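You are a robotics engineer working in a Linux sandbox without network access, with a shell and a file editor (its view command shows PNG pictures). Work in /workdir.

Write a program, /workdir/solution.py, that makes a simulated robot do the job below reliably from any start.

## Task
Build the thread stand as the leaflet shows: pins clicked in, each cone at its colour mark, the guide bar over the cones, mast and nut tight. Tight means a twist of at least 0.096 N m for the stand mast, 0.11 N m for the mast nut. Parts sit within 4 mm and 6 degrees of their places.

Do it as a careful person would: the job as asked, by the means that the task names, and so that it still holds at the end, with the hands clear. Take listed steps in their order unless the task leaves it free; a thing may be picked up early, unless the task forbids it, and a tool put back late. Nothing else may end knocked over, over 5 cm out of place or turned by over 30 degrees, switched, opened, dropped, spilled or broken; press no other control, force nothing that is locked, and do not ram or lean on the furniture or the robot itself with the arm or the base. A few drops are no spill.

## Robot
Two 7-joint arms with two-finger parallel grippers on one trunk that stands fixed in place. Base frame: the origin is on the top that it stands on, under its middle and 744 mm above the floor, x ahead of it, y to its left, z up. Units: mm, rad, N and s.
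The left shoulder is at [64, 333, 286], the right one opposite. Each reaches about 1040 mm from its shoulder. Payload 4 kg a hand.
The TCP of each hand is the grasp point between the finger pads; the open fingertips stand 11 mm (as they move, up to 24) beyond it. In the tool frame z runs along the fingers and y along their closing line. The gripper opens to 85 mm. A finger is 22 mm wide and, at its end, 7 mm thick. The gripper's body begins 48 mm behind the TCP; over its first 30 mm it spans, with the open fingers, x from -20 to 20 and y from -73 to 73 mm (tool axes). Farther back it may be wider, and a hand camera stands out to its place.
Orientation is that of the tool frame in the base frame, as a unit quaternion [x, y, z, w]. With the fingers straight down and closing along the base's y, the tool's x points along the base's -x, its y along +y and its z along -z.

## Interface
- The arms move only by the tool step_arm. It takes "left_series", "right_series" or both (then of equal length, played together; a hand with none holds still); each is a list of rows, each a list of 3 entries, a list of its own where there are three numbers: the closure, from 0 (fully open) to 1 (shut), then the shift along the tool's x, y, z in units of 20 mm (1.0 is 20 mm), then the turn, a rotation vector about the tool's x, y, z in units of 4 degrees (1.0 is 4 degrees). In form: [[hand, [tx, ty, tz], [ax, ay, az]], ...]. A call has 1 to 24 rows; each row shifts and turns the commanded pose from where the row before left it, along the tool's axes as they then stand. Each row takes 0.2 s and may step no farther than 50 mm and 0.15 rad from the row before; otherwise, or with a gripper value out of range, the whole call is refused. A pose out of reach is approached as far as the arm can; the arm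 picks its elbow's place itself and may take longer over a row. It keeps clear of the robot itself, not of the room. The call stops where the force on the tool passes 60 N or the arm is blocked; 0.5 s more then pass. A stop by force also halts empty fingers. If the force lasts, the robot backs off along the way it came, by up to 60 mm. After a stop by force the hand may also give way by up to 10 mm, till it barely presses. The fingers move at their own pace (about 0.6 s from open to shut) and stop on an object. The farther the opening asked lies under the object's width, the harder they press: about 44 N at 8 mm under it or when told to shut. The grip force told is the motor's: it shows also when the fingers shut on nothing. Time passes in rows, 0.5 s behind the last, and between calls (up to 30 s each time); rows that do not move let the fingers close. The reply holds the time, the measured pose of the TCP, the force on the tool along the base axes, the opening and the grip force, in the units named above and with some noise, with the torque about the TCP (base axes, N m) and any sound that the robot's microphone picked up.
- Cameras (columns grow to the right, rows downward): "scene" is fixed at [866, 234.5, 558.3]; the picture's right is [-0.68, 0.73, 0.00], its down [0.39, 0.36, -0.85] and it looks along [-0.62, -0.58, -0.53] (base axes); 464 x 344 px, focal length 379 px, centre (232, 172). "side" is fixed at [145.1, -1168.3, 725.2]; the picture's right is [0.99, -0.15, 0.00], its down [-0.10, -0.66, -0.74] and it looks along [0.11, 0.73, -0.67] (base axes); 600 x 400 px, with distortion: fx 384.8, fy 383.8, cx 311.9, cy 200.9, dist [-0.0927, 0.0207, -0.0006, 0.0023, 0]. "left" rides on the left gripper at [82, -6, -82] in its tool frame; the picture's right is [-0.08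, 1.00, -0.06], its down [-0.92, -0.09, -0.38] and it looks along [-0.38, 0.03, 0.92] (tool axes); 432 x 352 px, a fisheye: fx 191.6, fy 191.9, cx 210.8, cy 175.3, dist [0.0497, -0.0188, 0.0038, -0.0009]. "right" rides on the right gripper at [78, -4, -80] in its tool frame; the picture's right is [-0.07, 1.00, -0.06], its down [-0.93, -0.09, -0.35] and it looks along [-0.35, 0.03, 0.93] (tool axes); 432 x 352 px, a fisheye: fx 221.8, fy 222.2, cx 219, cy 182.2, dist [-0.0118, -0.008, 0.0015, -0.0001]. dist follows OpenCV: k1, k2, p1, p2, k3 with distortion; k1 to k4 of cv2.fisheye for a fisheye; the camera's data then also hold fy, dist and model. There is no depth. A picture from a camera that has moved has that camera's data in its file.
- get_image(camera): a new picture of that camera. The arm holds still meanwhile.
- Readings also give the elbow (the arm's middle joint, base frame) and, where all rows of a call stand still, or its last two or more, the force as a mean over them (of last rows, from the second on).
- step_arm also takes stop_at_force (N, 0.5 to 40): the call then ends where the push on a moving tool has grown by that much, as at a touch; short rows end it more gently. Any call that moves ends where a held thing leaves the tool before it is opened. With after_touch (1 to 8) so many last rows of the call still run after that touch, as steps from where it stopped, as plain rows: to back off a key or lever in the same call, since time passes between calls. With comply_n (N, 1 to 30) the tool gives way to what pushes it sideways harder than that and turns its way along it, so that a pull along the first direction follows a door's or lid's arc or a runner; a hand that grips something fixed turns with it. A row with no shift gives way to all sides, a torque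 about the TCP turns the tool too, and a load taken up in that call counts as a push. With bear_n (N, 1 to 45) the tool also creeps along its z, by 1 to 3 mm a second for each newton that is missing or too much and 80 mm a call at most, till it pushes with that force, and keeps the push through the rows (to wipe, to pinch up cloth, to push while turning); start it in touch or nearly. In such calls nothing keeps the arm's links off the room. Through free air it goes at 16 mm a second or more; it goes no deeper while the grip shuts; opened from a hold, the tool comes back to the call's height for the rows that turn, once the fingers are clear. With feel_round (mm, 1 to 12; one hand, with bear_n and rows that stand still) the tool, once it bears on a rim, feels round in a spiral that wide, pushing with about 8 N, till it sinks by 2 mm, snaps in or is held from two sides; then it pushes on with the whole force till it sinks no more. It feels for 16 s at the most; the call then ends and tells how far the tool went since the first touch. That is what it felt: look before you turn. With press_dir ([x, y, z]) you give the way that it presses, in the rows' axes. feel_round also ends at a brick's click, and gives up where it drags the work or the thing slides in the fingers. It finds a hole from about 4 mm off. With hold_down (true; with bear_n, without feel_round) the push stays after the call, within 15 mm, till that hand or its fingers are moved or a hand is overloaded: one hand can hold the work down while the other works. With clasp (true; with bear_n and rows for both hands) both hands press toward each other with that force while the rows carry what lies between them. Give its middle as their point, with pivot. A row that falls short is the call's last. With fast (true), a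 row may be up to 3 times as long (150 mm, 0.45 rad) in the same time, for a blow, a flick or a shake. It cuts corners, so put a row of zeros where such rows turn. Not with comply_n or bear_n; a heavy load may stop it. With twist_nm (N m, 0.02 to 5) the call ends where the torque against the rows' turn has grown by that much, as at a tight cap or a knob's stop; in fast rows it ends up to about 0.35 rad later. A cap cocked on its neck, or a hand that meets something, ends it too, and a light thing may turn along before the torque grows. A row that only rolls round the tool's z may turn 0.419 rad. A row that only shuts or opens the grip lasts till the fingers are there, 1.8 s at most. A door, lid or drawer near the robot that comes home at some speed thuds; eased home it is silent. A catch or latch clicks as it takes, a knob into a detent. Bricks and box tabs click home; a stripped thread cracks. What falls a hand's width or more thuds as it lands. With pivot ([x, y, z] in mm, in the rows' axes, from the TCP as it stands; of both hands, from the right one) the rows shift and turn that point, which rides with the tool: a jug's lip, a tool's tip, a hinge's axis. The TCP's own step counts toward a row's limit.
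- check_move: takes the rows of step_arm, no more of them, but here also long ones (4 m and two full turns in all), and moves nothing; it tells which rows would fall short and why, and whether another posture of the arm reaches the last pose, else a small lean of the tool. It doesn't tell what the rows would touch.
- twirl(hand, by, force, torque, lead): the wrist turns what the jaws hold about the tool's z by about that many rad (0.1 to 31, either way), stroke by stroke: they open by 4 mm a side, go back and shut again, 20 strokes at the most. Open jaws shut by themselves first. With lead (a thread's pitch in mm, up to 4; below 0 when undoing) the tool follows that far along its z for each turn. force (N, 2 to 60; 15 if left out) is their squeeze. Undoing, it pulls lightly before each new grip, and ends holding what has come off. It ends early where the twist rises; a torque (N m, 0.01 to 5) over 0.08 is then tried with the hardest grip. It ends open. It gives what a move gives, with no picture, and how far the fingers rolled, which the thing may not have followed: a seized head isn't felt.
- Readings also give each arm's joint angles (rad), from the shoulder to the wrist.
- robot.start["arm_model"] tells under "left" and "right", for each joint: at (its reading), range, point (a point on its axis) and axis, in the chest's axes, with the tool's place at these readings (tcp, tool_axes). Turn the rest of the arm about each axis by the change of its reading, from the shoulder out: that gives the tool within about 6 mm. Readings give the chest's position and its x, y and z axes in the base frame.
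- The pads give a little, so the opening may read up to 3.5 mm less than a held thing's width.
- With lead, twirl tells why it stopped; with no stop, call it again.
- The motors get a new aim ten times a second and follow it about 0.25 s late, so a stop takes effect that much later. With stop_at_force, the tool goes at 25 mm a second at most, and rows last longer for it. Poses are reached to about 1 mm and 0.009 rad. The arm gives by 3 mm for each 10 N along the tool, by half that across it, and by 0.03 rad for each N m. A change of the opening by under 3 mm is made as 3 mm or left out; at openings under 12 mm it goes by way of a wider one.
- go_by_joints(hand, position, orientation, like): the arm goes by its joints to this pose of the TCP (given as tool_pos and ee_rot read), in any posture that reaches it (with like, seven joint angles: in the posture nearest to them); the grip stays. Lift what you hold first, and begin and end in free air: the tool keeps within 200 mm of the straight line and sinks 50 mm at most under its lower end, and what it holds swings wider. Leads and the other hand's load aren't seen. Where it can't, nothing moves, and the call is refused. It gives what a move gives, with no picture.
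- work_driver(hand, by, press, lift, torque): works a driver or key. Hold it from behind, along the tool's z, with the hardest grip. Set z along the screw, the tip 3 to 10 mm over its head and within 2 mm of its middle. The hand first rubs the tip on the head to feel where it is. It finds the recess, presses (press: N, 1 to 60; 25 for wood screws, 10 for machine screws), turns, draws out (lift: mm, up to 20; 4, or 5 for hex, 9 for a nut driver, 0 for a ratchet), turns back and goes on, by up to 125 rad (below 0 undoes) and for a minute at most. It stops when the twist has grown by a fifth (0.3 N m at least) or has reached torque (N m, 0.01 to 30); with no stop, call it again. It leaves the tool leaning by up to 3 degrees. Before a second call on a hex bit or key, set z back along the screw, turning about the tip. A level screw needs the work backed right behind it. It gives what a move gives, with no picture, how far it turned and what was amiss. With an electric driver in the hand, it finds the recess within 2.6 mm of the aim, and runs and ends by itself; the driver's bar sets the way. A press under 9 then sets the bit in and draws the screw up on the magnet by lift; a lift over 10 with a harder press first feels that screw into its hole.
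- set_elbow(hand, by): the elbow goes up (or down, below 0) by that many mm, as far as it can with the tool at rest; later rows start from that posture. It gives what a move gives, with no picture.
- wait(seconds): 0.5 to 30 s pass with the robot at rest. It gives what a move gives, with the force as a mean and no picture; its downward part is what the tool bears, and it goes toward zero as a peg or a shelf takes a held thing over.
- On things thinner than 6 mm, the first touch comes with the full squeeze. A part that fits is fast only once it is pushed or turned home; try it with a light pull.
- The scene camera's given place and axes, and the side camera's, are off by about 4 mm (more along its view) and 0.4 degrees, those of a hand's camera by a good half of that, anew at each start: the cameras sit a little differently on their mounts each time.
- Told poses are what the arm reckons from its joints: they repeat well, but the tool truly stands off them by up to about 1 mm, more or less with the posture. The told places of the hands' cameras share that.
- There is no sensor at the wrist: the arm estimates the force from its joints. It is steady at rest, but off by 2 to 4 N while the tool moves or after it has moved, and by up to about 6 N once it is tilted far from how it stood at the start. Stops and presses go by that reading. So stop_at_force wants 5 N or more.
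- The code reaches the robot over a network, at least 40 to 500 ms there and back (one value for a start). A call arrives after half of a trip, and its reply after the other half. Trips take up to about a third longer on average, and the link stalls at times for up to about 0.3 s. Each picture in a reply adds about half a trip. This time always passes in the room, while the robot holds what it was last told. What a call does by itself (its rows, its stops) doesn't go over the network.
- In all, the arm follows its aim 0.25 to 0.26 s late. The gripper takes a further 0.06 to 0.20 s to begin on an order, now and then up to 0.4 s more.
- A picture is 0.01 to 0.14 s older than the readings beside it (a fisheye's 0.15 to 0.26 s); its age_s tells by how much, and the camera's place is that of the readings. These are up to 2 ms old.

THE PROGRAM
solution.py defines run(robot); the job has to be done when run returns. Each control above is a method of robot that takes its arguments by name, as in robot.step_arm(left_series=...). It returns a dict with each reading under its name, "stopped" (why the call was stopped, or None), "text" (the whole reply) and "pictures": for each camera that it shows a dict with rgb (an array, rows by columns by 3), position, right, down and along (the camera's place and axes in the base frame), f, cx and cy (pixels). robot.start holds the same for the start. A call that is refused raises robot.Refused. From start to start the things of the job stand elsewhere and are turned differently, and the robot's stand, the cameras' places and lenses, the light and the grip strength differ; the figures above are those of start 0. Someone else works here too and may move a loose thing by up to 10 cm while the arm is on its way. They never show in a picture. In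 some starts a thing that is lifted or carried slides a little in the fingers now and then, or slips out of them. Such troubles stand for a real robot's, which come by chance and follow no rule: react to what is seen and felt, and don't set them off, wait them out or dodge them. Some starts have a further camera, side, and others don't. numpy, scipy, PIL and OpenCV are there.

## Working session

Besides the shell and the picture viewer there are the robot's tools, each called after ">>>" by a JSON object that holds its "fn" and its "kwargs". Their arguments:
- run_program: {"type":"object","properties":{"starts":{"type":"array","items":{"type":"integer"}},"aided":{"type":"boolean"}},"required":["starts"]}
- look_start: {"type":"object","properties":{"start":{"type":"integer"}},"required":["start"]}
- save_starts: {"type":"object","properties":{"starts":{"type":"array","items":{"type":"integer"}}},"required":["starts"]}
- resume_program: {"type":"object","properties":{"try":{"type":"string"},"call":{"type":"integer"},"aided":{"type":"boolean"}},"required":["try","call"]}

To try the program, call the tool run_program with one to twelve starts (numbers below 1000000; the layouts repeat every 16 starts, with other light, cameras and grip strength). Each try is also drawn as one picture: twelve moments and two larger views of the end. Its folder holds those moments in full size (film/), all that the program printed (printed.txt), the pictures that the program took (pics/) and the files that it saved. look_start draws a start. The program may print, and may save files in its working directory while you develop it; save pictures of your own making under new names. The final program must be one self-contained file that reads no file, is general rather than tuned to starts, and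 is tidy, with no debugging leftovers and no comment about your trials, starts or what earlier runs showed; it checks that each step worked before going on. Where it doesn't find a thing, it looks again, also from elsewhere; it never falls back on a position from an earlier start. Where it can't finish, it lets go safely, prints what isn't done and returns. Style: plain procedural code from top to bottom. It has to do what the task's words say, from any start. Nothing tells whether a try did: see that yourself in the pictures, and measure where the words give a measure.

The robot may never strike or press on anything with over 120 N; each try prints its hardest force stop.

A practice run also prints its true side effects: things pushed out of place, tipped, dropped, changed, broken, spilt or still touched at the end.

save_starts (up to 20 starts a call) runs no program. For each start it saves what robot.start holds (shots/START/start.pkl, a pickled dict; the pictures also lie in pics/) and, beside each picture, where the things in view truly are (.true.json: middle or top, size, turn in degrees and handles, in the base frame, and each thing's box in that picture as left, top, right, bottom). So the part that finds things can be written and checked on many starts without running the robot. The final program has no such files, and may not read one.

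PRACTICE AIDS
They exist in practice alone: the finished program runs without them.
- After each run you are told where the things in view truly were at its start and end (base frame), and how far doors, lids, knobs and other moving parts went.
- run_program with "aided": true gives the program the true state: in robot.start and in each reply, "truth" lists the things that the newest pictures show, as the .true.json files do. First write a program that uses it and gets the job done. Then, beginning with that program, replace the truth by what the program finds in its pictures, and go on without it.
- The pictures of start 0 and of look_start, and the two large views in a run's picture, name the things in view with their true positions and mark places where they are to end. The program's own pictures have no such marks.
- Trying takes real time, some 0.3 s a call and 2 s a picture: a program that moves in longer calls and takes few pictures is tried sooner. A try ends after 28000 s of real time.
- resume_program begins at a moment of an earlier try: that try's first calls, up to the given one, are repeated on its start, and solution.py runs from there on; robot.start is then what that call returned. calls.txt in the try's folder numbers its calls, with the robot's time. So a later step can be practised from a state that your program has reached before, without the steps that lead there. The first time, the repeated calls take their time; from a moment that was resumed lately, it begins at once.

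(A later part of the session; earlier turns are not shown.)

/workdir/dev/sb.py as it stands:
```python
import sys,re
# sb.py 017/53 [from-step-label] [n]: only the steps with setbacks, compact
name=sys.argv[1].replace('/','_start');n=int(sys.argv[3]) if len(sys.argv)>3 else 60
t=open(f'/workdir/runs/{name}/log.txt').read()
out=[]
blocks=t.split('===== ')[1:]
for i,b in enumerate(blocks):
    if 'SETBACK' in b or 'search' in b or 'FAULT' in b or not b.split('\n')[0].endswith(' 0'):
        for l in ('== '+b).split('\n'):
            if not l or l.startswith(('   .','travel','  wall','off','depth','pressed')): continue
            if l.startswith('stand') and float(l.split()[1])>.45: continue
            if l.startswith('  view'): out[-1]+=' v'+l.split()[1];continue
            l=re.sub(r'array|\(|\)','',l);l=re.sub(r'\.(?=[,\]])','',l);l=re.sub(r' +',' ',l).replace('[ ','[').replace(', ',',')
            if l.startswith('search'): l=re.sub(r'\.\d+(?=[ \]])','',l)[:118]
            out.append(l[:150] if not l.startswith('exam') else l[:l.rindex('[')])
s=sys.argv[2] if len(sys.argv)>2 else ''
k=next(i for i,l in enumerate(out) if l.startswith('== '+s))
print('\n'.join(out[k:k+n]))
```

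```bash
cd /workdir; cat src/5_see.py
```

```text
# ---------------------------------------------------------------- finding things

# Per kind: how many there are and the least score of a real one.
KIT = {"cone": (4, 0.3), "pad": (4, 0.35), "holder": (4, 0.33), "bar": (1, 0.48), "mast": (1, 0.33),
       "nut": (1, 0.38), "pin": (4, 0.3)}
# The heights of the table, the trays and the base's top, and how far a part may stand above home.
FLOORS = (-BASE_THICK, TRAY_THICK - BASE_THICK, 0)
PLAY = 3.5
# The radius that is searched from one set of views, and how often all is searched in vain at most.
ZONE = 240
SEARCHES = 5
# The opening that keeps the fingers out of the camera's way.
LOOKING = 70
# The ways in which the bar may be turned on the mast.
SKEWS = upright(np.radians(np.arange(-90, 90)))


def look(arm):
    play(arm, still_rows(arm, 1), arm["aim"])
    picture = arm["robot"].get_image(camera=arm["hand"])["pictures"][arm["hand"]]
    keep_view(arm, picture)  # DEV
    return make_view(picture, arm["mount"], [box @ arm["axes"].T + arm["place"] for box in finger_boxes(arm["gap"])])


def look_from(job, poses):
    """Views from those of the poses that the arm can get to."""
    views = []
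    for place, axes in poses:
        try:
            approach(job, place, axes, job["arm"]["opening"] if job["held"] else LOOKING)
            views.append(dict(look(job["arm"]), pose=(place, axes)))
        except (Setback, job["arm"]["robot"].Refused) as why:
            log("no view", place, why)  # DEV
            continue
    return views


def overlook(arm, point, height):
    """A tool pose that has the camera above a point, or as near to that as is easy."""
    way = at_height(point - arm["shoulder"], 0)
    place = arm["shoulder"] + unit(way) * np.clip(np.linalg.norm(way) - 80, 170, 640)
    return at_height(place, height), tool_axes(heading(way), np.interp(np.linalg.norm(way), [270, 400], [0, 9]))


def wide_views(job, centre, turn=0.0):
    """Views from high up on three sides of a place."""
    arm, axes = job["arm"], job["base"]["axes"] @ upright(turn)
    poses = [overlook(arm, centre + axes @ [x, y, 0], job["base"]["origin"][2] + 245)
             for x, y in ((-80, -60), (0, 65), (80, -60))]
    return look_from(job, sorted(poses, key=lambda pose: apart(pose[0], arm["place"])))


def close_views(job, part, count):
    """Slanting views of a part from near by, from sides that differ as far as the arm's reach allows."""
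    arm, middle, poses = job["arm"], part_middle(part), []
    posts, far_side = np.vstack([obstacles(job), part_posts(part)]), heading(middle - arm["shoulder"])
    turned = [(abs(lean) / 5 + abs(yaw) / 50, tool_axes(far_side + yaw, lean))
              for yaw in range(-160, 181, 20) for lean in range(-48, 49, 16)]
    options = [(cost + back / 10, middle - axes @ [25, 0, part_top(part) - middle[2] + back], axes)
               for cost, axes in turned for back in (45, 80, 120, 180, 250)]

    def sight(place, axes):
        return unit(place + axes @ [80, 0, -80] - middle)

    options = [(cost + 30 * (sight(*pose) @ part["axes"][:, 2]) ** 16, *pose) for cost, *pose in options]
    for _ in range(count):
        cost, *pose = best_pose(job, options, LOOKING, posts, 30)
        if cost < np.inf:
            poses.append(pose)
            options = [(cost + 40 * np.exp(-8 * np.square(sight(*other) - sight(*pose)).sum()), *other)
                       for cost, *other in options]
    poses.sort(key=lambda pose: (heading(pose[1][:, 0]) - far_side + 170) % 360)
    return look_from(dict(job, loose=job["loose"] + [part]), poses)


def fit_base(views, origin, yaw, scale, spread, reaches):
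    """The base as it fits the views. The spread is of x, y, z, yaw and scale (mm at its ends), and the mount."""
    def scene(values):
        return [(remount(view, values[5:]), base_outline(scale + values[4] / 170), origin + values[:3],
                 upright(yaw + values[3] / 170)) for view in views]

    values = fit(scene, spread, reaches)
    _, outline, origin, axes = scene(values)[0]
    match = score([item[0] for item in scene(values)], outline, origin[None], axes[None], 0.8)[0]
    return {"score": match, "origin": origin, "axes": axes, "outline": outline, "yaw": yaw + values[3] / 170,
            "scale": scale + values[4] / 170, "mount": values[5:]}


def search_base(view, centre, reach):
    found = [fit_base([view], origin, yaw, 0.96, [10, 10, 8, 10, 3] + [0.01] * 6, (5, 4, 3, 2))
             for origin, yaw in flat_candidates([view], base_outline(0.96), np.eye(3), centre, reach, 6)]
    return max(found, key=lambda base: base["score"])


def find_base(robot):
    """Both hands look over the table; gives the arm next to the base, and the base."""
    arms = sorted((new_arm(robot, hand) for hand in ("left", "right")), key=lambda arm: -abs(arm["place"][1]))
    for x, y in ((300, 420), (220, 560), (330, 330)):
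        found = []
        for arm in arms:
            place = np.array([x, y * np.sign(arm["shoulder"][1]), 370.0])
            swing(arm, place, tool_axes(0), posture(arm, place, tool_axes(0)))
            found.append(search_base(look(arm), at_height(place, 15), 450))
        base = max(found, key=lambda base: base["score"])
        if base["score"] > 0.42:
            return min(arms, key=lambda arm: apart(arm["shoulder"], base["origin"])), base
    raise Setback("the base was not found")


def measure_base(job):
    """Looks at the base from all sides, which gives its place and size and the camera's true mount."""
    base = job["base"]
    views = look_from(job, [overlook(job["arm"], on_base(job, 0, 0, -100), 280)])
    if views:
        base = search_base(views[0], base["origin"], 130)
    outward = np.degrees(base["yaw"]) - 90
    views += look_from(job, [(base["origin"] + base["axes"] @ [0, -out, high], tool_axes(outward + yaw, lean))
                             for yaw, lean, out, high in ((150, 25, 20, 115), (90, 0, 80, 125), (0, -15, 20, 135),
                                                          (0, -40, 0, 105), (-90, 0, 80, 125), (-150, 25, 20, 115))])
    base = fit_base(views, base["origin"], base["yaw"], base["scale"], [20, 20, 8, 20, 5, 3, 3, 3, 1, 1, 1],
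                    (12, 8, 6, 4, 3, 2, 2, 2))
    log("base", {k: v for k, v in base.items() if k not in ("outline", "axes")})  # DEV
    if base["score"] < 0.45:
        raise Setback("the base could not be measured")
    job.update(base=base, scale=base["scale"])
    job["arm"]["mount"] = base["mount"]
    views = [remount(view, base["mount"]) for view in views]
    job["marks"] = {seat: colour_at(views, lambda eye: on_base(job, seat, 0, MARK_OUT)) for seat in SEATS}


def colour_at(views, spot):
    """The shares of red, green and blue at the point spot(eye)."""
    colours = [np.ones(3) / 3]
    for view in views:
        pixel = project(view, spot(view["position"])[None])
        if sample(view["open"], pixel)[0] > 0.9:
            rgb = sample(view["rgb"], pixel)[0] + 1
            colours += [rgb / rgb.sum()] * 2
    return np.median(colours, 0)


def thread_colour(job, views, cone):
    axis = cone["axes"][:, 2]
    middle = cone["origin"] + 70 * job["scale"] * axis
    return colour_at(views, lambda eye: middle + 21 * job["scale"] * unit(np.cross(np.cross(axis, eye - middle), axis)))


def missing(job, kind):
    return KIT[kind][0] - sum(part["kind"] == kind for part in job["loose"] + job["built"])


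def by_score(parts):
    return sorted(parts, key=lambda part: -part["score"])


def forget(job, parts):
    job["loose"] = [part for part in job["loose"] if not any(part is other for other in parts)]


def standing(views, part, count, reach=ZONE, step=3.0):
    """Likely places of a part that is the right way up, round about and as high as its origin."""
    floor, least = part["origin"], 0.6 * len(views)
    if part["kind"] == "bar":
        return [refine(views, dict(part, origin=origin - BAR_THICK * UP, axes=upright(yaw)),
                       freedoms([5, 5, 4], [0, 2, 2], upright(yaw)), (6, 4, 3, 2, 2), least)
                for view in views[:2]
                for origin, yaw in flat_candidates([view], part["outline"], np.eye(3), floor + 14 * UP, reach, 3)]
    ways = freedoms([5, 5, 0.5], [0.6, 0.6, 0] if part["kind"] in ("pin", "mast") else ZERO)
    return [refine(views, guess, ways, (3, 2, 2), least)
            for guess in likeliest(views, part, grid_about(floor, reach, step), np.eye(3), count, least)]


def overlap(part, other):
    return clearance(part_posts(part)[:1, [0, 1, 3]] - 5 * UP, part_posts(other)) < 3


def note_tray(job, zone, views):
    """Notes the posts of a zone's tray. The one with the holders has a rack with holes for the pins."""
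    views, least, scale = [without(view, job["loose"]) for view in views], 0.4 * len(views), job["scale"]
    has_rack = len(zone["holes"]) > 0 or any(part["kind"] == "holder" and apart(part["origin"], zone["centre"]) < 130
                                             for part in job["loose"] if not part["stray"])
    guesses = likeliest(views, {"outline": tray_outline(scale, has_rack)}, grid_about(zone["centre"], 110, 4.0)[:, None],
                        upright(np.radians(np.arange(-24, 25, 1.5))) @ job["base"]["axes"], 20, least)
    tray = by_score(refine(views, guess, freedoms([4, 4, 0], UP), reaches, least)
                    for guess in guesses for reaches in ((6, 4, 3, 2), (3, 2, 2)))[0]
    log("tray", tray["score"], (tray["origin"] - job["base"]["origin"]) @ job["base"]["axes"], has_rack)  # DEV
    if tray["score"] > 0.4:
        zone["posts"] = [slab_posts(tray, scale, TRAY), slab_posts(tray, scale, RACK, RACK_PLACE)][:1 + has_rack]
        zone["holes"] = tray["origin"] + scale * RACK_HOLES @ tray["axes"].T if has_rack else []


def on_tray(job, zone, views, kind, count):
    """Likely parts of a kind that stand as high as a tray. A pin in or by a hole of the rack needs less proof."""
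    part = new_part(kind, job["scale"], zone["centre"], np.eye(3))
    racked = [standing(views, dict(part, origin=hole), 1, 42, 1.5)[0] for hole in zone["holes"] if kind == "pin"]
    free = [guess for guess in standing(views, part, count) if apart(guess["origin"], job["arm"]["shoulder"]) > 55]
    return by_score(free + [dict(pin, score=1.5 * pin["score"]) for pin in racked])


def survey(job, x, y):
    """Looks over a zone, keeps its pictures and, if it is a tray's, notes the parts that are plain to see."""
    centre = on_base(job, x, FLOORS[1], y)
    views = wide_views(job, centre)
    zone = {"centre": centre, "views": [dict(view, edges=None, slopes=None) for view in views], "posts": [], "holes": []}
    job["zones"].append(zone)
    if not views or not x:
        return
    for kind, (count, least) in KIT.items():
        if kind == "pin":
            note_tray(job, zone, views)
        found = on_tray(job, zone, views, kind, count + 4)
        log("detect", kind, np.array([part["score"] for part in found]))  # DEV
        for part in found:
            if missing(job, kind) and part["score"] > least + 0.05 and not any(overlap(part, other) for other in job["loose"]):
                job["loose"].append(dict(part, colour=thread_colour(job, views, part), stray=False,
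                                         score=part_score(views, part, 0.6 * len(views))))
    log("loose", [(part["kind"], part["origin"]) for part in job["loose"]])  # DEV


def traced(views, maps, pin, spots, count):
    """Likely pins, steep and flat, with their feet at the blackest spots. A shaft alone looks like any edge."""
    black = sum(sample(cv2.GaussianBlur(image, None, 1.5) * view["open"], project(view, spots))
                for view, image in zip(views, maps))
    turns = rotation(grid_about(np.zeros(3), 2.2, 0.04))
    return [likeliest(views, pin, spots[i] - 7 * axes[:, :, 2], axes, 1, 0.6 * len(views))[0]
            for i in strongest(spots, black, 15, count) for axes in (turns[turns[:, 2, 2] > 0.5], turns[turns[:, 2, 2] < 0.5])]


def fallen(job, views, kind, centre):
    """Likely parts of a kind, standing or lying, in views of what has changed about a place."""
    part, least, guesses = bare_part(kind, job["scale"], centre, np.eye(3)), 0.6 * len(views), []
    floors = [at_height(centre, on_base(job, 0, level)[2]) for level in FLOORS]
    for floor in floors:
        guesses += standing(views, dict(part, origin=floor), 2)
        if kind in ("mast", "holder", "cone"):
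            foot = floor + part["spine"][:, 3].max() * UP
            guesses += [dict(part, origin=origin, axes=upright(yaw) @ LYING[kind])
                        for origin, yaw in flat_candidates(views, part["outline"], LYING[kind], foot, ZONE + 60, 5)]
    if kind == "pin":
        spots = np.vstack([grid_about(floors[0] + z * UP, ZONE + 40, 3.0) for z in range(6, 42, 7)])
        guesses += traced(views, [view["blackened"] for view in views], part, spots, 4)
    return [refine(views, guess, freedoms([4, 4, 3], [3, 3, 3]), (4, 3, 2, 2), least) for guess in guesses]


def settled(job, views, part):
    """A lying part at rest on a floor and clear of its neighbours, if it fits the views about as well there."""
    level = part_turned(part, upright(np.radians(heading(part["axes"][:, 2]))) @ LYING[part["kind"]] @ part["axes"].T)
    floor = level["origin"] + min((on_base(job, 0, z)[2] - part_bottom(level) for z in FLOORS), key=abs) * UP
    level = refine(views, likeliest(views, level, grid_about(floor, 6, 1), level["axes"], 1, 0.5 * len(views))[0],
                   freedoms([3, 3, 0], [0, 0, 3]), (3, 2, 2), 0.5 * len(views))
    if level["score"] < part["score"] - 0.07:
        return part
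    posts = obstacles(job, above=part_bottom(level) + 2)
    shift = max(grid_about(np.zeros(3), 6, 1),
                key=lambda shift: min(room(part_points(level) + shift, posts), 0) - np.linalg.norm(shift) / 2)
    return dict(level, origin=level["origin"] + shift, score=part["score"])


def black_foot(views, part):
    """How black the foot of a pin is, from 0 to 1. Only a pin that is not upright has to show that."""
    if part["kind"] != "pin" or part_tilt(part) < 12:
        return 1.0
    foot = part["origin"] + np.array([[4], [7], [10]]) * part["axes"][:, 2]
    black, seen = np.sum([sample(np.dstack([blackness(view) * view["open"], view["open"]]), project(view, foot)).max(0)
                          for view in views], 0)
    return black / max(seen, 1.5)


def polish(views, part):
    """A part as it fits the views best, once it has been slid along its length and swivelled about each end."""
    ways, least = freedoms([5, 5, 5], [6, 6, 6]), 0.5 * len(views)
    along = part["origin"] + np.arange(-20, 21)[:, None] * part["axes"][:, 0 if part["kind"] == "bar" else 2]
    part = refine(views, likeliest(views, part, along, part["axes"], 1, least)[0], ways, (3, 2), least)
    for end in (0, part["spine"][-1, 2]):
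        axes = part["axes"] @ rotation(grid_about(np.zeros(3), 0.4, 0.02))
        origins = part["origin"] + end * (part["axes"] - axes)[:, :, 2]
        part = refine(views, likeliest(views, part, origins, axes, 1, least)[0], ways, (3, 2, 2), least)
    return part


def examine(job, guesses, views):
    """A part's exact pose in close views. Each guess is tried tilted and, if it lies, end for end."""
    def both_ways(parts):
        return parts + [part_turned(part, upright(np.pi)) for part in parts if part_tilt(part) > 60]

    if any(guess["kind"] == "pin" and part_tilt(guess) > 8 for guess in guesses):
        foot = guesses[0]["origin"] + 7 * guesses[0]["axes"][:, 2]
        spots = np.vstack([grid_about(foot + z * UP, 6, 1) for z in range(-12, 13)])
        guesses = guesses + traced(views, [cv2.blur(blackness(view), (7, 7)) for view in views], guesses[0], spots, 1)
    rough = by_score(refine(views, part_turned(guess, tilt), freedoms([5, 5, 5], [6, 6, 6]), (8, 6, 4), 0.5 * len(views))
                     for guess in both_ways(guesses) for tilt in rotation(grid_about(np.zeros(3), 0.5, 0.25)))
    best = by_score(polish(views, guess) for guess in rough[:8])[0]
    part = max((polish(views, guess) for guess in both_ways([best])),
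               key=lambda guess: guess["score"] + 0.3 * black_foot(views, guess))
    if part["kind"] in LYING and part_tilt(part) > 60:
        part = settled(job, views, part)
    log("examined", part["kind"], part["score"], part["origin"], part["axes"][:, 2], "bottom", part_bottom(part) - job["base"]["origin"][2], "black", black_foot(views, part), []); show(views[-1], part)  # DEV
    if part["kind"] == "bar":
        return part
    level = unit(np.cross(UP, part["axes"][:, 2]))
    tilt = np.radians(part_tilt(part)) * (part_tilt(part) > 6 or part["kind"] in ("pin", "mast"))
    return dict(part, axes=rotation(tilt * level) @ upright(np.radians(heading(level) - 90)))


def is_real(job, views, part):
    """Whether a part fits the views, and is neither in the table nor in the base."""
    x, y, z = (part_middle(part) - job["base"]["origin"]) @ job["base"]["axes"] / job["scale"]
    if part_bottom(part) < on_base(job, 0, -BASE_THICK - 8)[2] or max(abs(x) - BASE[0] / 2, abs(y) - BASE[1] / 2, z) < 0:
        return False
    doubt = 0.4 * max(0.5 + 0.1 * part["axes"][2, 2] - black_foot(views, part), 0)
    return part["score"] - doubt > KIT[part["kind"]][1] - 0.02 * job["in vain"]


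def confirm(job, guesses, far_views):
    """Takes a close look at the likeliest two of some guesses of one kind, and notes what is real."""
    for _ in range(2):
        if not guesses or not missing(job, guesses[0]["kind"]):
            return
        here = [apart(part_middle(guess), part_middle(guesses[0])) < 30 for guess in guesses]
        views = [without(view, job["loose"] + job["built"]) for view in (close_views(job, guesses[0], 3) + far_views)[:4]]
        part = examine(job, [guess for guess, near in zip(guesses, here) if near][:2], views)
        if is_real(job, views, part):
            job["loose"].append(dict(part, colour=thread_colour(job, views, part), stray=True))
        guesses = [guess for guess, near in zip(guesses, here) if not near]


def review(job, zone):
    """Looks over a zone as at first, and forgets the parts that have gone. Gives what has changed."""
    olds = sorted(zone["views"], key=lambda old: apart(old["pose"][0], job["arm"]["place"]))
    pairs = [(view, old) for old in olds for view in look_from(job, [old["pose"]])]
    views = [view for view, _ in pairs]
    if views and zone["posts"]:
        note_tray(job, zone, views)
        forget(job, [part for part in job["loose"] if not part["stray"] and apart(part["origin"], zone["centre"]) < ZONE
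                     and part_score(views, part, 0.6 * len(views)) < 0.4 * part["score"]])
    return views, [changes(view, old, grid_about(zone["centre"], 160, 40)) for view, old in pairs]


def search(job, zone, turn):
    """Looks for the missing parts in a zone: by what has changed there or, with a turn, from new sides."""
    views, news = (wide_views(job, zone["centre"], turn), []) if turn else review(job, zone)
    for kind in KIT:
        if views and missing(job, kind):
            whole, changed = ([without(view, job["loose"] + job["built"]) for view in some] for some in (views, news))
            guesses = [dict(guess, score=guess["score"] * 0.6) for guess in on_tray(job, zone, whole, kind, 3)]
            guesses += fallen(job, changed, kind, zone["centre"]) if changed else []
            log("search", kind, zone["centre"], turn, [(round(g["score"], 2), g["origin"].round(), round(part_tilt(g))) for g in by_score(guesses)[:5]])  # DEV
            confirm(job, [guess for guess in by_score(guesses) if guess["score"] > 0.09], views)


def find_missing(job, kind):
    """Looks for the parts of a kind that are unaccounted for, beginning where one was last."""
    near = job["lost"] or next((part for part in job["loose"] if part["kind"] == kind), job["base"])
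    job["lost"] = None
    for turn in (0, 1 + job["in vain"]):
        for zone in sorted(job["zones"], key=lambda zone: apart(zone["centre"], near["origin"])):
            if missing(job, kind) and job["in vain"] < SEARCHES:
                search(job, zone, turn)
    job["in vain"] += missing(job, kind) > 0


def shift_stand(job, views, guess):
    """Fits the base to views and takes along what is built on it. Tells whether it was seen."""
    hiding = job["built"] + job["loose"] + ([carried(job)] if job["held"] else [])
    old = job["base"]
    new = refine([without(view, hiding) for view in views], guess, freedoms([4, 4, 0], [0, 0, 1.5]), (8, 5, 3, 2, 2), 0.15)
    log("stand", new["score"], new["origin"] - old["origin"], np.degrees(rotation_vector(new["axes"] @ old["axes"].T)[2]))  # DEV
    if new["score"] < 0.4:
        return False
    for part in job["built"]:
        part.update(in_room(in_tool(part, old["origin"], old["axes"]), new["origin"], new["axes"]))
    job["base"] = dict(new, seen_from_above=len(views) > 1)
    return True


def track_stand(job, view):
    """Follows the stand if it has shifted; where it is not seen, looks for it from above."""
    base = job["base"]
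    if not shift_stand(job, [view], base) and not base.get("seen_from_above"):
        views = wide_views(job, on_base(job, 0, 0, -100))
        if views:
            found = by_score(search_base(view, base["origin"], ZONE) for view in views)[0]
            shift_stand(job, views, dict(base, origin=at_height(found["origin"], base["origin"][2]), axes=found["axes"]))
        raise Setback("the stand was not where it had been")


def check_grip(job, view, seat):
    """Sees how the part sits in the fingers. If it has slid, its way to the seat is planned anew."""
    arm, held, part = job["arm"], job["held"], carried(job)
    seen = refine([view], part, freedoms([1, 0.5, 0], [0, 0, part["kind"] == "bar"], arm["axes"]), (5, 4, 3, 3), 0.2)
    tips = arm["place"] + 13 * arm["axes"][:, 2]
    swivels = rotation(np.radians(np.arange(-24, 25, 1.5))[:, None] * arm["axes"][:, 1])
    origins = tips + swivels @ (part["origin"] - tips) - np.arange(20)[:, None, None] * UP
    slid = refine([view], likeliest([view], part, origins, swivels @ part["axes"], 1, 0.2)[0],
                  freedoms([0.7, 0.5, 2], [0, 2, 0], arm["axes"]), (4, 3, 3), 0.2)
    log("held", seen["score"], (seen["origin"] - part["origin"]) @ arm["axes"], "free", slid["score"], (slid["origin"] - part["origin"]) @ arm["axes"], np.degrees(rotation_vector(slid["axes"] @ part["axes"].T)) @ arm["axes"]); show(view, seen, job["base"])  # DEV
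    has_slid = slid["score"] > max(0.33, seen["score"] + (0.05 if held["missed"] else 0.22))
    if has_slid or seen["score"] > 0.2:
        held.update(in_tool(slid if has_slid else seen, arm["place"], arm["axes"]))
    if has_slid:
        goal = plan_put(job, held, seat)[1]
        held.update(goal=goal or held["source"], to_seat=bool(goal), missed=False)
        raise Setback(f"the {part['kind']} slid in the fingers")


def inspect(job, part):
    """Looks at a part on its mate; gives how far above home it stands."""
    def seen_in(views):
        least, (entry, lowest, home) = 0.3 * len(views), LEVELS[part["kind"]]
        ways = freedoms([1, 1, 3], {"bar": [0, 0, 3], "pin": [1, 1, 0], "mast": [0.5, 0.5, 0]}.get(part["kind"], ZERO))
        axes = SKEWS @ part["axes"] if part["kind"] == "bar" else part["axes"]
        low, high = (refine(views, likeliest(views, part, part["origin"] + np.arange(top)[:, None, None] * UP, axes,
                                             1, least)[0], ways, (5, 4, 3, 2), least)
                     for top in (lowest - home + 2, entry - home))
        log("placed", low["score"], low["origin"] - part["origin"], np.degrees(rotation_vector(low["axes"] @ part["axes"].T)), "high", high["score"], high["origin"][2] - part["origin"][2]); show(views[-1], low)  # DEV
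        seen = high if high["score"] > low["score"] + 0.15 else low
        return seen["score"], seen["origin"][2] - part["origin"][2]

    view = look(job["arm"])
    track_stand(job, view)
    match, rise = seen_in([view])
    if match < 0.25 or rise > LEVELS[part["kind"]][1] - LEVELS[part["kind"]][2] + PLAY:
        match, rise = seen_in([view] + close_views(job, part, 2))
    if match < 0.17:
        job["lost"] = job["built"].pop()
        raise Setback(f"the {part['kind']} is not on its seat")
    return rise
```

```bash
cd /workdir; cat src/6_job.py src/9_dev.py
```

```text
# ---------------------------------------------------------------- the job

STEPS = [("mast", 0.0), *((kind, SEATS[i]) for kind in ("pin", "pad", "holder", "cone") for i in (1, 2, 0, 3)),
         ("bar", 0.0), ("nut", 0.0)]
# The twists asked, round by round; all are over what counts as tight. The mast gets more than the
# nut, so that it does not turn on with the nut. Fingers that slip come to the lower ones.
TWISTS = {"mast": [0.18] * 7 + [0.15, 0.13] + [0.115] * 3, "nut": [0.15] * 9 + [0.13] * 3}
PITCH = 1.2


def choose(job, kind, seat):
    """Plans the grip of the best loose part for a seat. Strays come first, as they may be in the way."""
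    parts = [part for part in job["loose"] if part["kind"] == kind]
    if kind == "cone" and parts:
        free = [x for other, x in STEPS[len(job["built"]):] if other == "cone"]
        unlike = [[np.linalg.norm(job["marks"][x] - part["colour"]) for x in free] for part in parts]
        parts = [parts[i] for i, j in zip(*linear_sum_assignment(unlike)) if free[j] == seat]
    if not parts:
        raise Setback(f"no {kind} for this seat is in sight")
    for stray in (True, False):
        some = [part for part in parts if part["stray"] == stray]
        plans = [plan for part in some if (plan := plan_take(job, part, seat) or plan_shift(job, part, seat))]
        plans = plans or [plan for part in some if (plan := plan_drag(job, part) or plan_clearing(job, part, seat))]
        if plans:
            return min(plans, key=lambda plan: plan["cost"])
    forget(job, parts)
    job["lost"] = parts[0]
    raise Setback(f"no grip suits the {kind}")


def drag(job, plan):
    """Draws a part along under the shut fingers."""
    arm, (place, axes) = job["arm"], plan["pose"]
    log("drag", plan["part"]["kind"], place, plan["way"])  # DEV
    job["tried"].append((plan["part"]["origin"], axes))
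    approach(job, place + 30 * UP, axes, 0)
    forget(job, [plan["part"]])
    job["lost"] = plan["part"]
    steer(arm, ZERO, place + 3 * UP, stop_at_force=8)
    if steer(arm, ZERO, place - 12 * UP, stop_at_force=5, step=1):
        move(arm, arm["aim"][0] + plan["way"], step=4, bear_n=6, press_dir=(-arm["axes"][2]).tolist())
    log("dragged", arm["place"] - place)  # DEV
    move(arm, arm["place"] + 50 * UP)


def straddle(job, plan):
    """Brings the open fingers down round a part. Gives the part as it was seen from above."""
    arm, part, kind, (place, axes) = job["arm"], plan["part"], plan["part"]["kind"], plan["pose"]
    width, opening, at_floor = grip_of(job, part)[1], plan["opening"], grip_place(job, part, axes)[1]
    log("plan", kind, plan["cost"], "lean", np.degrees(np.arcsin(axes[:, 0] @ part["axes"][:, 2])), "tilt", part_tilt(part), plan["to_seat"], plan["goal"]["origin"] - job["base"]["origin"])  # DEV
    job["tried"].append((part["origin"], axes))
    approach(job, at_height(place, part_top(part) + 40), axes, opening)
    ways = freedoms([3, 3, 0], [0, 0, 1 if kind == "bar" or part_tilt(part) > 5 else 0])
    seen = refine([look(arm)], part, ways, (6, 4, 3, 2, 2), 0.3)
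    log("hover", kind, seen["score"], seen["origin"] - part["origin"]); show(None, seen)  # DEV
    forget(job, [part])
    job["lost"] = part
    if seen["score"] < 0.2:
        raise Setback(f"the {kind} is not where it was")

    place, axes = tool_for(in_tool(part, place, axes), seen)
    check_way(job, move(arm, at_height(place, part_top(part) + 32), axes))
    if steer(arm, ZERO, place + 3 * at_floor * UP, stop_at_force=10) and arm["place"][2] > place[2] + 4:
        raise Setback(f"the fingers met something above the {kind}")
    if at_floor:
        steer(arm, ZERO, place - 10 * UP, stop_at_force=5, step=1)
        log("floor", arm["place"] - place)  # DEV
        if arm["place"][2] > place[2] + 3:
            raise Setback(f"the fingers met something beside the {kind}")
        move(arm, at_height(arm["aim"][0], arm["place"][2] + tip_reach(width) - tip_reach(opening) + 0.3))
    return seen


def pinch(arm, width):
    """Closes the fingers a little farther each time, till they just hold. Felt creases in a firmer grip."""
    for opening in width + np.arange(1.6, -4, -1.1):
        set_opening(arm, opening + 5)
        set_opening(arm, opening)
        if arm["squeeze"] > 3:
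            return


def take(job, plan):
    """Picks a part up."""
    arm, part = job["arm"], straddle(job, plan)
    width = grip_of(job, part)[1]
    if part["kind"] == "pad":
        pinch(arm, width)
    else:
        set_opening(arm, width - 10)
    log("gap", arm["gap"], width, arm["squeeze"])  # DEV
    if arm["squeeze"] < 2 or not -5.5 < arm["gap"] - width < 4:
        set_opening(arm, plan["opening"])
        raise Setback(f"the fingers did not close on the {part['kind']}")
    held = in_tool(part, arm["place"], arm["axes"])
    job.update(lost=None, held=dict(held, origin=held["origin"] * [1, 0, 1], opening=plan["opening"], source=part,
                                    goal=plan["goal"], to_seat=plan["to_seat"], missed=False, setbacks=0))
    check_way(job, move(arm, arm["aim"][0] + 30 * UP, step=15))


def release(job, opening, top):
    """Opens the fingers and lifts them clear of a height."""
    job["held"] = None
    set_opening(job["arm"], opening)
    move(job["arm"], at_height(job["arm"]["place"], max(top + 45, job["arm"]["place"][2])))


def set_down(job, goal):
    """Puts the held part down loose at a pose."""
    place, axes = tool_for(job["held"], goal)
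    travel(job, place + 50 * UP, axes)
    steer(job["arm"], ZERO, place - 3 * UP, stop_at_force=6, step=3)
    part = carried(job)
    release(job, part["opening"], part_top(part))
    job["lost"] = part


def lower(job, seat):
    """Brings the held part over its mate and lowers it on."""
    arm, held, kind = job["arm"], job["held"], job["held"]["kind"]
    entry = LEVELS[kind][0]
    travel(job, *tool_for(held, dict(held["goal"], origin=on_base(job, seat, entry + 30))))
    view = look(arm)
    check_hold(job)
    track_stand(job, view)
    fault(job, "slide")  # DEV
    check_grip(job, view, seat)
    fault(job, "offset"); fault(job, "hover")  # DEV
    for height in (entry + 12, entry + 7, entry + 3):
        check_way(job, steer(arm, held["origin"], on_base(job, seat, height), stop_at_force=10))
    log("off", carried(job)["origin"] - on_base(job, seat, entry))  # DEV
    bottom = at_height(on_base(job, seat, 0), held["goal"]["origin"][2] - (5 if kind in TWISTS else 0))
    for feel in (False, True):
        if feel:
            play(arm, still_rows(arm, 2), bear_n=8, feel_round=4, press_dir=(-arm["axes"][2]).tolist())
        else:
            steer(arm, held["origin"], bottom, stop_at_force=8)
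        check_hold(job)
        log("depth", on_base(job, seat, entry)[2] - carried(job)["origin"][2], "over home", carried(job)["origin"] - on_base(job, seat, LEVELS[kind][2]))  # DEV
        if carried(job)["origin"][2] < on_base(job, seat, entry - 4)[2]:
            return
    held["missed"] = True
    raise Setback(f"the {kind} did not go on")


def put(job, seat):
    """Puts the held part on its mate and lets go. One that slips right above it may well be on, too."""
    arm, held = job["arm"], job["held"]
    arm["clicks"] = 0
    try:
        lower(job, seat)
    except Setback:
        if job["held"] or apart(job["lost"]["origin"], on_base(job, seat, 0)) > 10:
            raise
    if held["kind"] in TWISTS and arm["axes"][2, 2] < -0.999:
        move(arm, arm["aim"][0], arm["aim"][1] @ upright(0.5))
    home = on_base(job, seat, LEVELS[held["kind"]][2])
    job["built"].append(dict(new_part(held["kind"], job["scale"], home, job["base"]["axes"]), seat=seat, stray=True))
    job["lost"] = None
    release(job, held["opening"], max(part_top(part) for part in job["built"] if part["seat"] == seat) + 6)


def screw(job, part):
    """Turns a part down its thread till it is tight. Between rounds the arm unwinds in free air."""
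    arm, opening = job["arm"], grip_of(job, part)[2]
    axes = tool_axes(heading(part["origin"] - arm["shoulder"]) + 75)
    place = grip_place(job, part, axes)[0] + 3 * UP
    for twist in TWISTS[part["kind"]]:
        approach(job, at_height(place, part_top(part) + 40), axes, opening)
        check_way(job, steer(arm, ZERO, place, stop_at_force=10))
        end = str(take_reply(arm, arm["robot"].twirl(hand=arm["hand"], by=5.2, torque=twist, lead=PITCH))["stopped"])
        release(job, opening, part_top(part))
        if "rose to the torque" in end:
            return
        if "hold nothing" in end:
            break
    raise Setback(f"the {part['kind']} does not get tight")


def press(job, part, rise):
    """Presses a part home with the fingertips, a pin till it clicks. Gives how far above home it is felt."""
    arm, is_pin = job["arm"], part["kind"] == "pin"
    opening, most = (0, 47) if is_pin else (17, 7)
    top, tip = at_height(part["origin"], part_top(part)), tip_reach(opening) * UP
    turned = [(lean, tool_axes(yaw, lean)) for lean in range(-32, 33, 4) for yaw in range(0, 360, 15)]
    options = [(abs(lean) + np.linalg.norm(rotation_vector(axes.T @ arm["axes"])), top - axes @ tip, axes)
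               for lean, axes in turned]
    others = dict(job, built=[other for other in job["built"] if other["seat"] != part["seat"]])
    _, place, axes = best_pose(job, options, opening, obstacles(others, above=top[2] - 9), 50)
    if place is None:
        raise Setback(f"the {part['kind']}'s top is out of reach")
    clear = max(top[2] + rise, *(part_top(other) for other in job["built"] if other["seat"] == part["seat"]))
    approach(job, place + (clear - top[2] + 15) * UP, axes, opening)
    steer(arm, tip, top + (rise + 4) * UP, stop_at_force=8)
    rest, felt = arm["force"][2], rise + 4
    for _ in range(int(rise / 2.5) + 16):
        last = is_pin and arm["clicks"]
        stopped = steer(arm, tip, top + (felt - 2.5) * UP)
        felt = (arm["place"] + arm["axes"] @ tip - top)[2]
        if last or stopped or felt < -5 or arm["force"][2] - rest > most:
            break
    log("pressed", np.degrees(np.arccos(-axes[2, 2])), arm["place"] + arm["axes"] @ tip - top, arm["clicks"], arm["force"][2] - rest)  # DEV
    move(arm, place + (felt + 3) * UP, step=8)
    move(arm, at_height(place, clear + 45))
    set_opening(arm, 30)
    if is_pin and not arm["clicks"] and not -3 < felt < 0:
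        raise Setback("the pin did not click")
    return felt


def square_bar(job, bar, nuts):
    """Checks that the bar lies over the cones; if it has turned, the fingers pinch it back in line."""
    arm, (_, width, opening) = job["arm"], grip_of(job, bar)
    views = [without(look(arm), nuts)]
    seen = refine(views, likeliest(views, bar, bar["origin"], SKEWS @ bar["axes"], 1, 0.3)[0],
                  freedoms([1, 1, 0], [0, 0, 2]), least=0.3)
    skew = np.degrees(rotation_vector(seen["axes"] @ bar["axes"].T)[2])
    log("skew", seen["score"], skew); show(views[-1], seen)  # DEV
    if seen["score"] < 0.25:
        raise Setback("the bar is not in sight")
    if abs(skew) < 4:
        return
    options = [(abs(lean), bar["origin"] + seen["axes"] @ [x, 0, 8], seen["axes"] @ tool_axes(yaw, lean))
               for x in (-90, 90) for yaw in (0, 180) for lean in range(-24, 25, 8)]
    _, place, axes = best_pose(job, options, opening, obstacles(job, bar), 50)
    if place is None:
        raise Setback("the bar is out of reach")
    approach(job, place + 50 * UP, axes, opening)
    check_way(job, steer(arm, ZERO, place, stop_at_force=8))
    grip = in_tool(dict(bar, axes=seen["axes"]), place, axes)
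    for left in np.linspace(skew, BAR_SKEW, int(abs(skew) / 10) + 2)[1:]:
        move(arm, *tool_for(grip, dict(bar, axes=upright(np.radians(left)) @ bar["axes"])), stop_at_force=10)
    set_opening(arm, width + 1)
    release(job, opening, part_top(bar) + 20)
    raise Setback("the bar had turned")


def fasten(job, part):
    """Makes sure that a part on its mate is home and holds."""
    rise = inspect(job, part)
    if part["kind"] in TWISTS:
        screw(job, part)
        rise = inspect(job, part)
    elif part["kind"] == "pin" or rise > PLAY:
        rise = press(job, part, rise)
        inspect(job, part)
    if rise > PLAY:
        raise Setback(f"the {part['kind']} is not home")
    if part["kind"] == "bar":
        square_bar(job, part, [])
    elif part["kind"] == "nut":
        square_bar(job, job["built"][-2], [part])


def install(job, kind, seat):
    """Does one step of the leaflet, going on after each setback from how things then stand."""
    arm, done = job["arm"], len(job["built"])
    for _ in range(20):
        log("=====", kind, seat, _); keep_job(job, kind, seat)  # DEV
        try:
            if len(job["built"]) == done and not job["held"]:
                find_missing(job, kind)
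                plan = choose(job, kind, seat)
                if "way" in plan:
                    drag(job, plan)
                    continue
                take(job, plan)
            if job["held"] and not job["held"]["to_seat"]:
                set_down(job, job["held"]["goal"])
                continue
            if job["held"]:
                put(job, seat)
            fasten(job, job["built"][-1])
            return
        except (Setback, arm["robot"].Refused) as why:
            print(f"Setback with the {kind}: {why}")
            log("SETBACK", why)  # DEV
            back_off(arm)
            if job["held"]:
                job["held"]["setbacks"] += 1
                if job["held"]["setbacks"] > 3:
                    job["held"].update(goal=job["held"]["source"], to_seat=False)
    raise Setback(f"the {kind} could not be fitted")


def back_off(arm):
    if arm["place"][2] < 300:
        move(arm, arm["place"] + 50 * UP)


def let_go(job):
    """Puts a held part back where it came from, or else straight down."""
    arm = job["arm"]
    try:
        set_down(job, job["held"]["source"])
    except (Setback, arm["robot"].Refused):
        if job["held"]:
            move(arm, at_height(arm["place"], on_base(job, 0, -BASE_THICK)[2]), stop_at_force=6)
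            release(job, job["held"]["opening"], part_top(carried(job)))


def run(robot):
    job = {"zones": [], "loose": [], "built": [], "tried": [], "held": None, "lost": None, "in vain": 0}
    left = list(STEPS)
    try:
        arm, base = find_base(robot)
        job.update(arm=arm, base=base, scale=base["scale"])
        job["leaflet"] = [(*(base["origin"] + base["axes"] @ [x, 245, 0])[:2], 50, 270) for x in range(-150, 151, 50)]
        measure_base(job)
        log("marks", job["marks"]); DEVS["job"] = job  # DEV
        for x, y in ((343, -30), (0, -60), (-343, -30)):
            survey(job, x, y)
        while left:
            install(job, *left[0])
            left.pop(0)
        print("The thread stand is built.")
    except (Setback, robot.Refused) as why:
        print(f"Not done: {why}. Still to fit: {', '.join(kind for kind, _ in left)}.")
        if job["held"]:
            let_go(job)
    if "arm" in job:
        back_off(job["arm"])


import pickle  # DEV
np.set_printoptions(precision=2, suppress=True, linewidth=200, legacy="1.25")
DEVS = {"views": 0, "jobs": 0, "shows": 0}
def log(*a):
    with open("log.txt", "a") as f: print(*[round(float(x), 2) if isinstance(x, (float, np.floating)) else x for x in a], file=f)
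def trace(arm, r):
    if arm["robot"].__class__.__name__ == "Fake": return
    h = arm["hand"]
    extra = [l.split("; the commanded")[0].replace("the force on the tool changed by as much as was asked", "TOUCH") for l in r["text"].split("\n") if not l.startswith(("left", "right", "chest", "clock", "stops so", "head pan"))]
    log("   .", r["clock"], h[0], r[h + "_tool_pos"], "F", r[h + "_wrist_force"], "g", r[h + "_finger_gap"], r[h + "_finger_force"], "q", arm["joints"].round(1), *extra)
def strip(x):
    if isinstance(x, dict): return {k: strip(v) for k, v in x.items() if k not in ("robot", "outline", "source", "goal", "views")}
    if isinstance(x, list): return [strip(v) for v in x]
    return x
def dump(tag, x):
    with open("dev.pkl", "ab") as f: pickle.dump((tag, x), f)
def keep_view(arm, picture):
    log("  view", DEVS["views"]); DEVS["views"] += 1
    dump("view", (strip(arm), strip(DEVS.get("job"))))
def keep_job(job, kind, seat):
    DEVS["job"] = job
    log("  wall", round(__import__("os").path.getmtime("log.txt")) % 100000, "MB", __import__("resource").getrusage(0).ru_maxrss // 1024)
    dump("job", (kind, seat, strip(job)))
def show(view, *parts):
    dump("show", (DEVS["views"] - 1, strip(list(parts))))
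FAULTS = {}
def fault(job, what, stops=None):
    if not job["held"]: return
    key = (len(job["built"]), what); arm = job["arm"]
    if key not in FAULTS: return
    o = arm["opening"]
    if what == "carry" and FAULTS[key][1]:
        f, v = FAULTS[key]
        fine = np.vstack([np.linspace(a, b, 100) for a, b in zip(stops, stops[1:])])
        i = int(f * len(fine))
        for joints in [*stops[1:i // 100 + 1], fine[i]]:
            if np.abs(joints - arm["joints"]).max() > 0.05: swing(arm, *forward(arm, joints)[:2], joints)
        rows = []
        for k in range(4):
            p0, a0 = arm["aim"]
            while i < len(fine) - 1 and np.linalg.norm(forward(arm, fine[i])[0] - p0) < v * 0.2 and np.linalg.norm(rotation_vector(a0.T @ forward(arm, fine[i])[1])) < 0.1: i += 1
            if k == 1: arm["opening"] = job["held"]["opening"]
            pose = forward(arm, fine[i])[:2]
            rows += rows_to(arm, *pose, 49); arm["aim"] = pose
        play(arm, rows, arm["aim"]); set_opening(arm, job["held"]["opening"]); set_opening(arm, o)
    elif what in ("carry", "hover"):
        set_opening(arm, job["held"]["opening"]); set_opening(arm, o)
    if what == "slide": job["held"]["origin"] = job["held"]["origin"] + 6 * arm["axes"][2]
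    if what == "offset": job["held"]["origin"] = job["held"]["origin"] + [0, 3, 0]
    log("FAULT", key, FAULTS.pop(key)); print("fault", key[0])
    check_hold(job)
```

```bash
cd /workdir; ls runs/030_start84 runs/030_start84/film; for d in runs/030*; do echo $d $(grep ^skew $d/log.txt | tr '\n' ' '); done; grep -h "rose to the torque" runs/030_start84/log.txt | cut -c1-420; for d in runs/030*; do echo $d $(grep -o "torque of[^;.]*\.[0-9]*\|[0-9.]* N m" $d/log.txt | tr '\n' ' ') $(tail -1 $d/calls.txt | cut -c1-40); done
```

```text
runs/030_start84:
calls.txt
dev.pkl
film
film.png
log.txt
pics
printed.txt
solution.py

runs/030_start84/film:
00_0s.png
01_37s.png
02_77s.png
03_116s.png
04_157s.png
05_247s.png
06_395s.png
07_541s.png
08_672s.png
09_828s.png
10_1159s.png
11_1254s.png
runs/030_start84 skew 0.54 -1.99 skew 0.72 2.66
runs/030_start85 skew 0.57 -1.83 skew 0.74 -0.42
runs/030_start86 skew 0.59 -1.84 skew 0.74 0.14
runs/030_start87 skew 0.59 -2.03 skew 0.78 -0.08
runs/030_start88 skew 0.66 -1.67 skew 0.73 0.86
runs/030_start89 skew 0.6 -2.03 skew 0.7 0.21
runs/030_start90 skew 0.56 -2.05 skew 0.61 0.83
runs/030_start91 skew 0.52 -2.08 skew 0.71 -2.27
runs/030_start92 skew 0.58 -1.79 skew 0.8 1.91
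runs/030_start93 skew 0.51 -1.72 skew 0.49 0.91
runs/030_start94 skew 0.59 -1.77 skew 0.72 1.72
runs/030_start95 skew 0.63 -1.62 skew 0.77 0.61
   . 394.8 l [197.3, 308.8, 194.1] F [0.1, -2.1, -0.3] g 22.8 0.0 q [ 0.3 -0.3  0.1  2.5  0.   0.9 -0.2] fingers rolled: 3.683 strokes: 5 stopped: the twist at the wrist rose to the torque asked for
   . 1248.8 l [197.6, 308.8, 223.5] F [0.8, -1.0, 0.6] g 38.4 0.1 q [ 0.4 -0.3  0.2  2.4  0.1  1.1 -0.2] fingers rolled: 1.047 strokes: 3 stopped: the twist at the wrist rose to the torque asked for
runs/030_start84 715 1253.9 s step_arm
runs/030_start85 743 1382.3 s step_arm
runs/030_start86 762 1447.0 s step_arm
runs/030_start87 793 1625.3 s step_arm
runs/030_start88 887 1633.1 s step_arm
runs/030_start89 784 1331.8 s step_arm
runs/030_start90 886 1500.0 s step_arm
runs/030_start91 802 1381.0 s step_arm
runs/030_start92 1112 1839.0 s step_arm
runs/030_start93 743 1276.3 s step_arm
runs/030_start94 974 1701.9 s step_arm
runs/030_start95 838 1677.3 s step_arm
```

```bash
cd /workdir; cat runs/030_start86/printed.txt; python dev/sb.py 030/86 "stopped on" 14 | cut -c1-260
```

```text
Setback with the pad: the arm was stopped on its way
Setback with the bar: the bar is not in the fingers
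The thread stand is built.Traceback (most recent call last):
  File "/workdir/dev/sb.py", line 17, in <module>
    k=next(i for i,l in enumerate(out) if l.startswith('== '+s))
StopIteration
```

```bash
cd /workdir; n=$(grep -n "SETBACK the arm was stopped" runs/030_start86/log.txt | head -1 | cut -d: -f1); sed -n "$((n-32)),$((n+25))p" runs/030_start86/log.txt | cut -c1-230
```

```text
  view 46
stand 0.79 [ 0.13 -0.28  0.  ] 0.02
placed 0.57 [ 0.19  0.03 -1.2 ] [0. 0. 0.] high 0.57 -1.2
===== pad 128.0 0
  wall 20870 MB 282
plan pad 40.05 lean -8.0 tilt 0.0 True [-21.81 118.33  68.62]
travel [311.21  -4.76  47.66] top 67.66 400 2
   . 720.2 l [311.7, -4.6, 67.5] F [1.0, 1.0, 0.4] g 62.4 0.1 q [ 1.   0.6 -0.   1.8  0.2  0.8  0.7]
   . 721.3 l [311.4, -4.3, 47.8] F [0.7, 0.0, 0.9] g 62.4 0.1 q [ 1.   0.7 -0.   1.8  0.2  0.7  0.7]
   . 722.3 l [311.6, -4.5, 48.1] F [0.7, 0.1, 0.8] g 62.4 0.1 q [ 1.   0.7 -0.   1.8  0.2  0.7  0.7]
  view 47
hover pad 0.71 [-0.06  0.38  0.  ]
   . 723.8 l [312.0, -3.8, 39.5] F [0.4, 0.1, 0.4] g 62.4 0.1 q [1.  0.7 0.  1.9 0.2 0.7 0.7]
   . 725.1 l [310.8, -5.1, 25.7] F [0.3, 0.5, 0.3] g 62.4 0.0 q [1.  0.7 0.  1.9 0.2 0.7 0.7]
   . 727.8 l [310.8, -4.9, 20.0] F [-0.5, -0.6, 1.4] g 62.4 0.2 q [1.  0.7 0.  1.9 0.2 0.6 0.7] stopped in row 9 (left hand): TOUCH
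floor [-0.35 -0.52 -2.99]
   . 728.7 l [310.8, -4.7, 23.3] F [-0.6, -1.2, 0.5] g 62.4 0.1 q [1.  0.7 0.  1.9 0.2 0.6 0.7]
   . 729.9 l [310.8, -4.7, 23.2] F [-0.6, -1.1, 0.5] g 54.5 0.1 q [1.  0.7 0.  1.9 0.2 0.6 0.7]
   . 731.1 l [310.8, -4.7, 23.2] F [-0.7, -1.1, 0.5] g 49.6 0.1 q [1.  0.7 0.  1.9 0.2 0.6 0.7]
   . 732.3 l [310.8, -4.7, 23.2] F [-0.5, -1.2, 0.5] g 53.2 0.1 q [1.  0.7 0.  1.9 0.2 0.6 0.7]
   . 733.5 l [310.8, -4.7, 23.2] F [-0.6, -1.2, 0.5] g 48.4 0.2 q [1.  0.7 0.  1.9 0.2 0.6 0.7]
   . 734.6 l [310.8, -4.7, 23.2] F [-0.5, -1.2, 0.5] g 52.4 0.1 q [1.  0.7 0.  1.9 0.2 0.6 0.7]
   . 735.8 l [310.8, -4.7, 23.2] F [-0.5, -1.2, 0.5] g 48.0 1.5 q [1.  0.7 0.  1.9 0.2 0.6 0.7]
   . 737.3 l [310.8, -4.7, 23.2] F [-0.5, -1.1, 0.5] g 50.8 0.0 q [1.  0.7 0.  1.9 0.2 0.6 0.7]
   . 738.5 l [310.8, -4.7, 23.2] F [-0.5, -1.1, 0.5] g 48.0 6.9 q [1.  0.7 0.  1.9 0.2 0.6 0.7]
gap 48.0 47.94 6.9
   . 739.9 l [310.5, -4.4, 53.0] F [1.6, -0.1, 0.6] g 48.0 6.5 q [ 1.   0.7 -0.   1.8  0.2  0.7  0.7]
travel [202.16 460.45 139.94] top 73.0 100 4
   . 740.9 l [310.7, -4.6, 73.5] F [1.3, -1.6, 0.2] g 48.0 6.5 q [ 1.   0.6 -0.   1.8  0.2  0.8  0.7]
   . 743.4 l [350.6, 201.9, 105.6] F [1.4, -0.4, -0.3] g 48.0 6.8 q [ 0.5  0.4 -0.   2.1  0.1  0.7  0.4]
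   . 745.9 l [316.8, 382.6, 128.5] F [-0.8, -0.2, -0.1] g 48.0 6.0 q [-0.1  0.3  0.   2.2  0.1  0.8  0.3]
   . 748.1 l [233.6, 449.7, 138.1] F [0.9, -2.1, 0.9] g 47.2 2.7 q [-0.6  0.2 -0.   2.4  0.   0.8  0.1] stopped (left hand): the held thing left the tool
SETBACK the arm was stopped on its way
   . 749.2 l [234.7, 449.6, 188.1] F [0.6, -1.1, 0.2] g 47.2 3.5 q [-0.6  0.1 -0.   2.3  0.   1.   0.1]
===== pad 128.0 1
  wall 20919 MB 282
travel [202.16 460.45 139.94] top 139.94 100 2
   . 750.9 l [202.5, 460.7, 139.8] F [1.6, -1.1, 2.2] g 47.2 3.2 q [-0.7  0.1 -0.   2.4  0.   0.8  0. ]
   . 751.9 l [202.7, 460.6, 140.1] F [1.7, -1.1, 2.1] g 47.2 3.8 q [-0.7  0.1 -0.   2.4  0.   0.8  0. ]
   . 752.8 l [202.7, 460.6, 140.0] F [1.6, -1.1, 2.2] g 47.2 3.5 q [-0.7  0.1 -0.   2.4  0.   0.8  0. ]
  view 48
stand 0.75 [-0.53  0.25  0.  ] 0.04
held 0.53 [-1.14 -0.23 -0.  ] free 0.27 [-3.57 -0.15  0.77] [  0.   -21.43   0.  ]
   . 754.8 l [202.3, 461.8, 122.4] F [1.9, -1.2, 1.4] g 47.2 2.8 q [-0.7  0.2  0.   2.4  0.   0.7  0. ]
   . 755.8 l [202.7, 460.6, 118.2] F [1.4, -1.4, 1.2] g 47.2 2.8 q [-0.7  0.2  0.   2.4  0.   0.7  0. ]
   . 756.8 l [202.6, 461.9, 115.4] F [1.0, -1.7, 1.2] g 47.2 3.3 q [-0.7  0.2  0.   2.4  0.   0.6  0. ]
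off [0.02 0.6  3.83]
   . 758.0 l [202.6, 460.5, 104.4] F [0.4, -1.0, 0.2] g 47.2 3.5 q [-0.7  0.2  0.   2.4  0.   0.6  0. ]
depth 7.17 over home [ 0.02 -0.8  68.03]
   . 759.2 l [202.5, 460.5, 104.5] F [0.4, -0.9, 0.2] g 62.0 0.1 q [-0.7  0.2  0.   2.4  0.   0.6  0. ]
   . 760.1 l [203.3, 460.5, 139.7] F [-0.4, 0.5, -1.1] g 62.0 0.1 q [-0.7  0.1  0.   2.4  0.   0.8  0. ]
   . 761.1 l [203.3, 460.4, 139.3] F [-0.6, 0.5, -0.8] g 62.0 0.1 q [-0.7  0.1  0.   2.4  0.   0.8  0. ]
  view 49
stand 0.76 [ 0.09 -0.33  0.  ] -0.01
placed 0.46 [-0.19 -0.18 -0.37] [0. 0. 0.] high 0.46 -0.37
===== holder -52.0 0
  wall 20944 MB 282
plan holder 8.78 lean -16.0 tilt 0.0 True [  8.89 -48.06   8.46]
```

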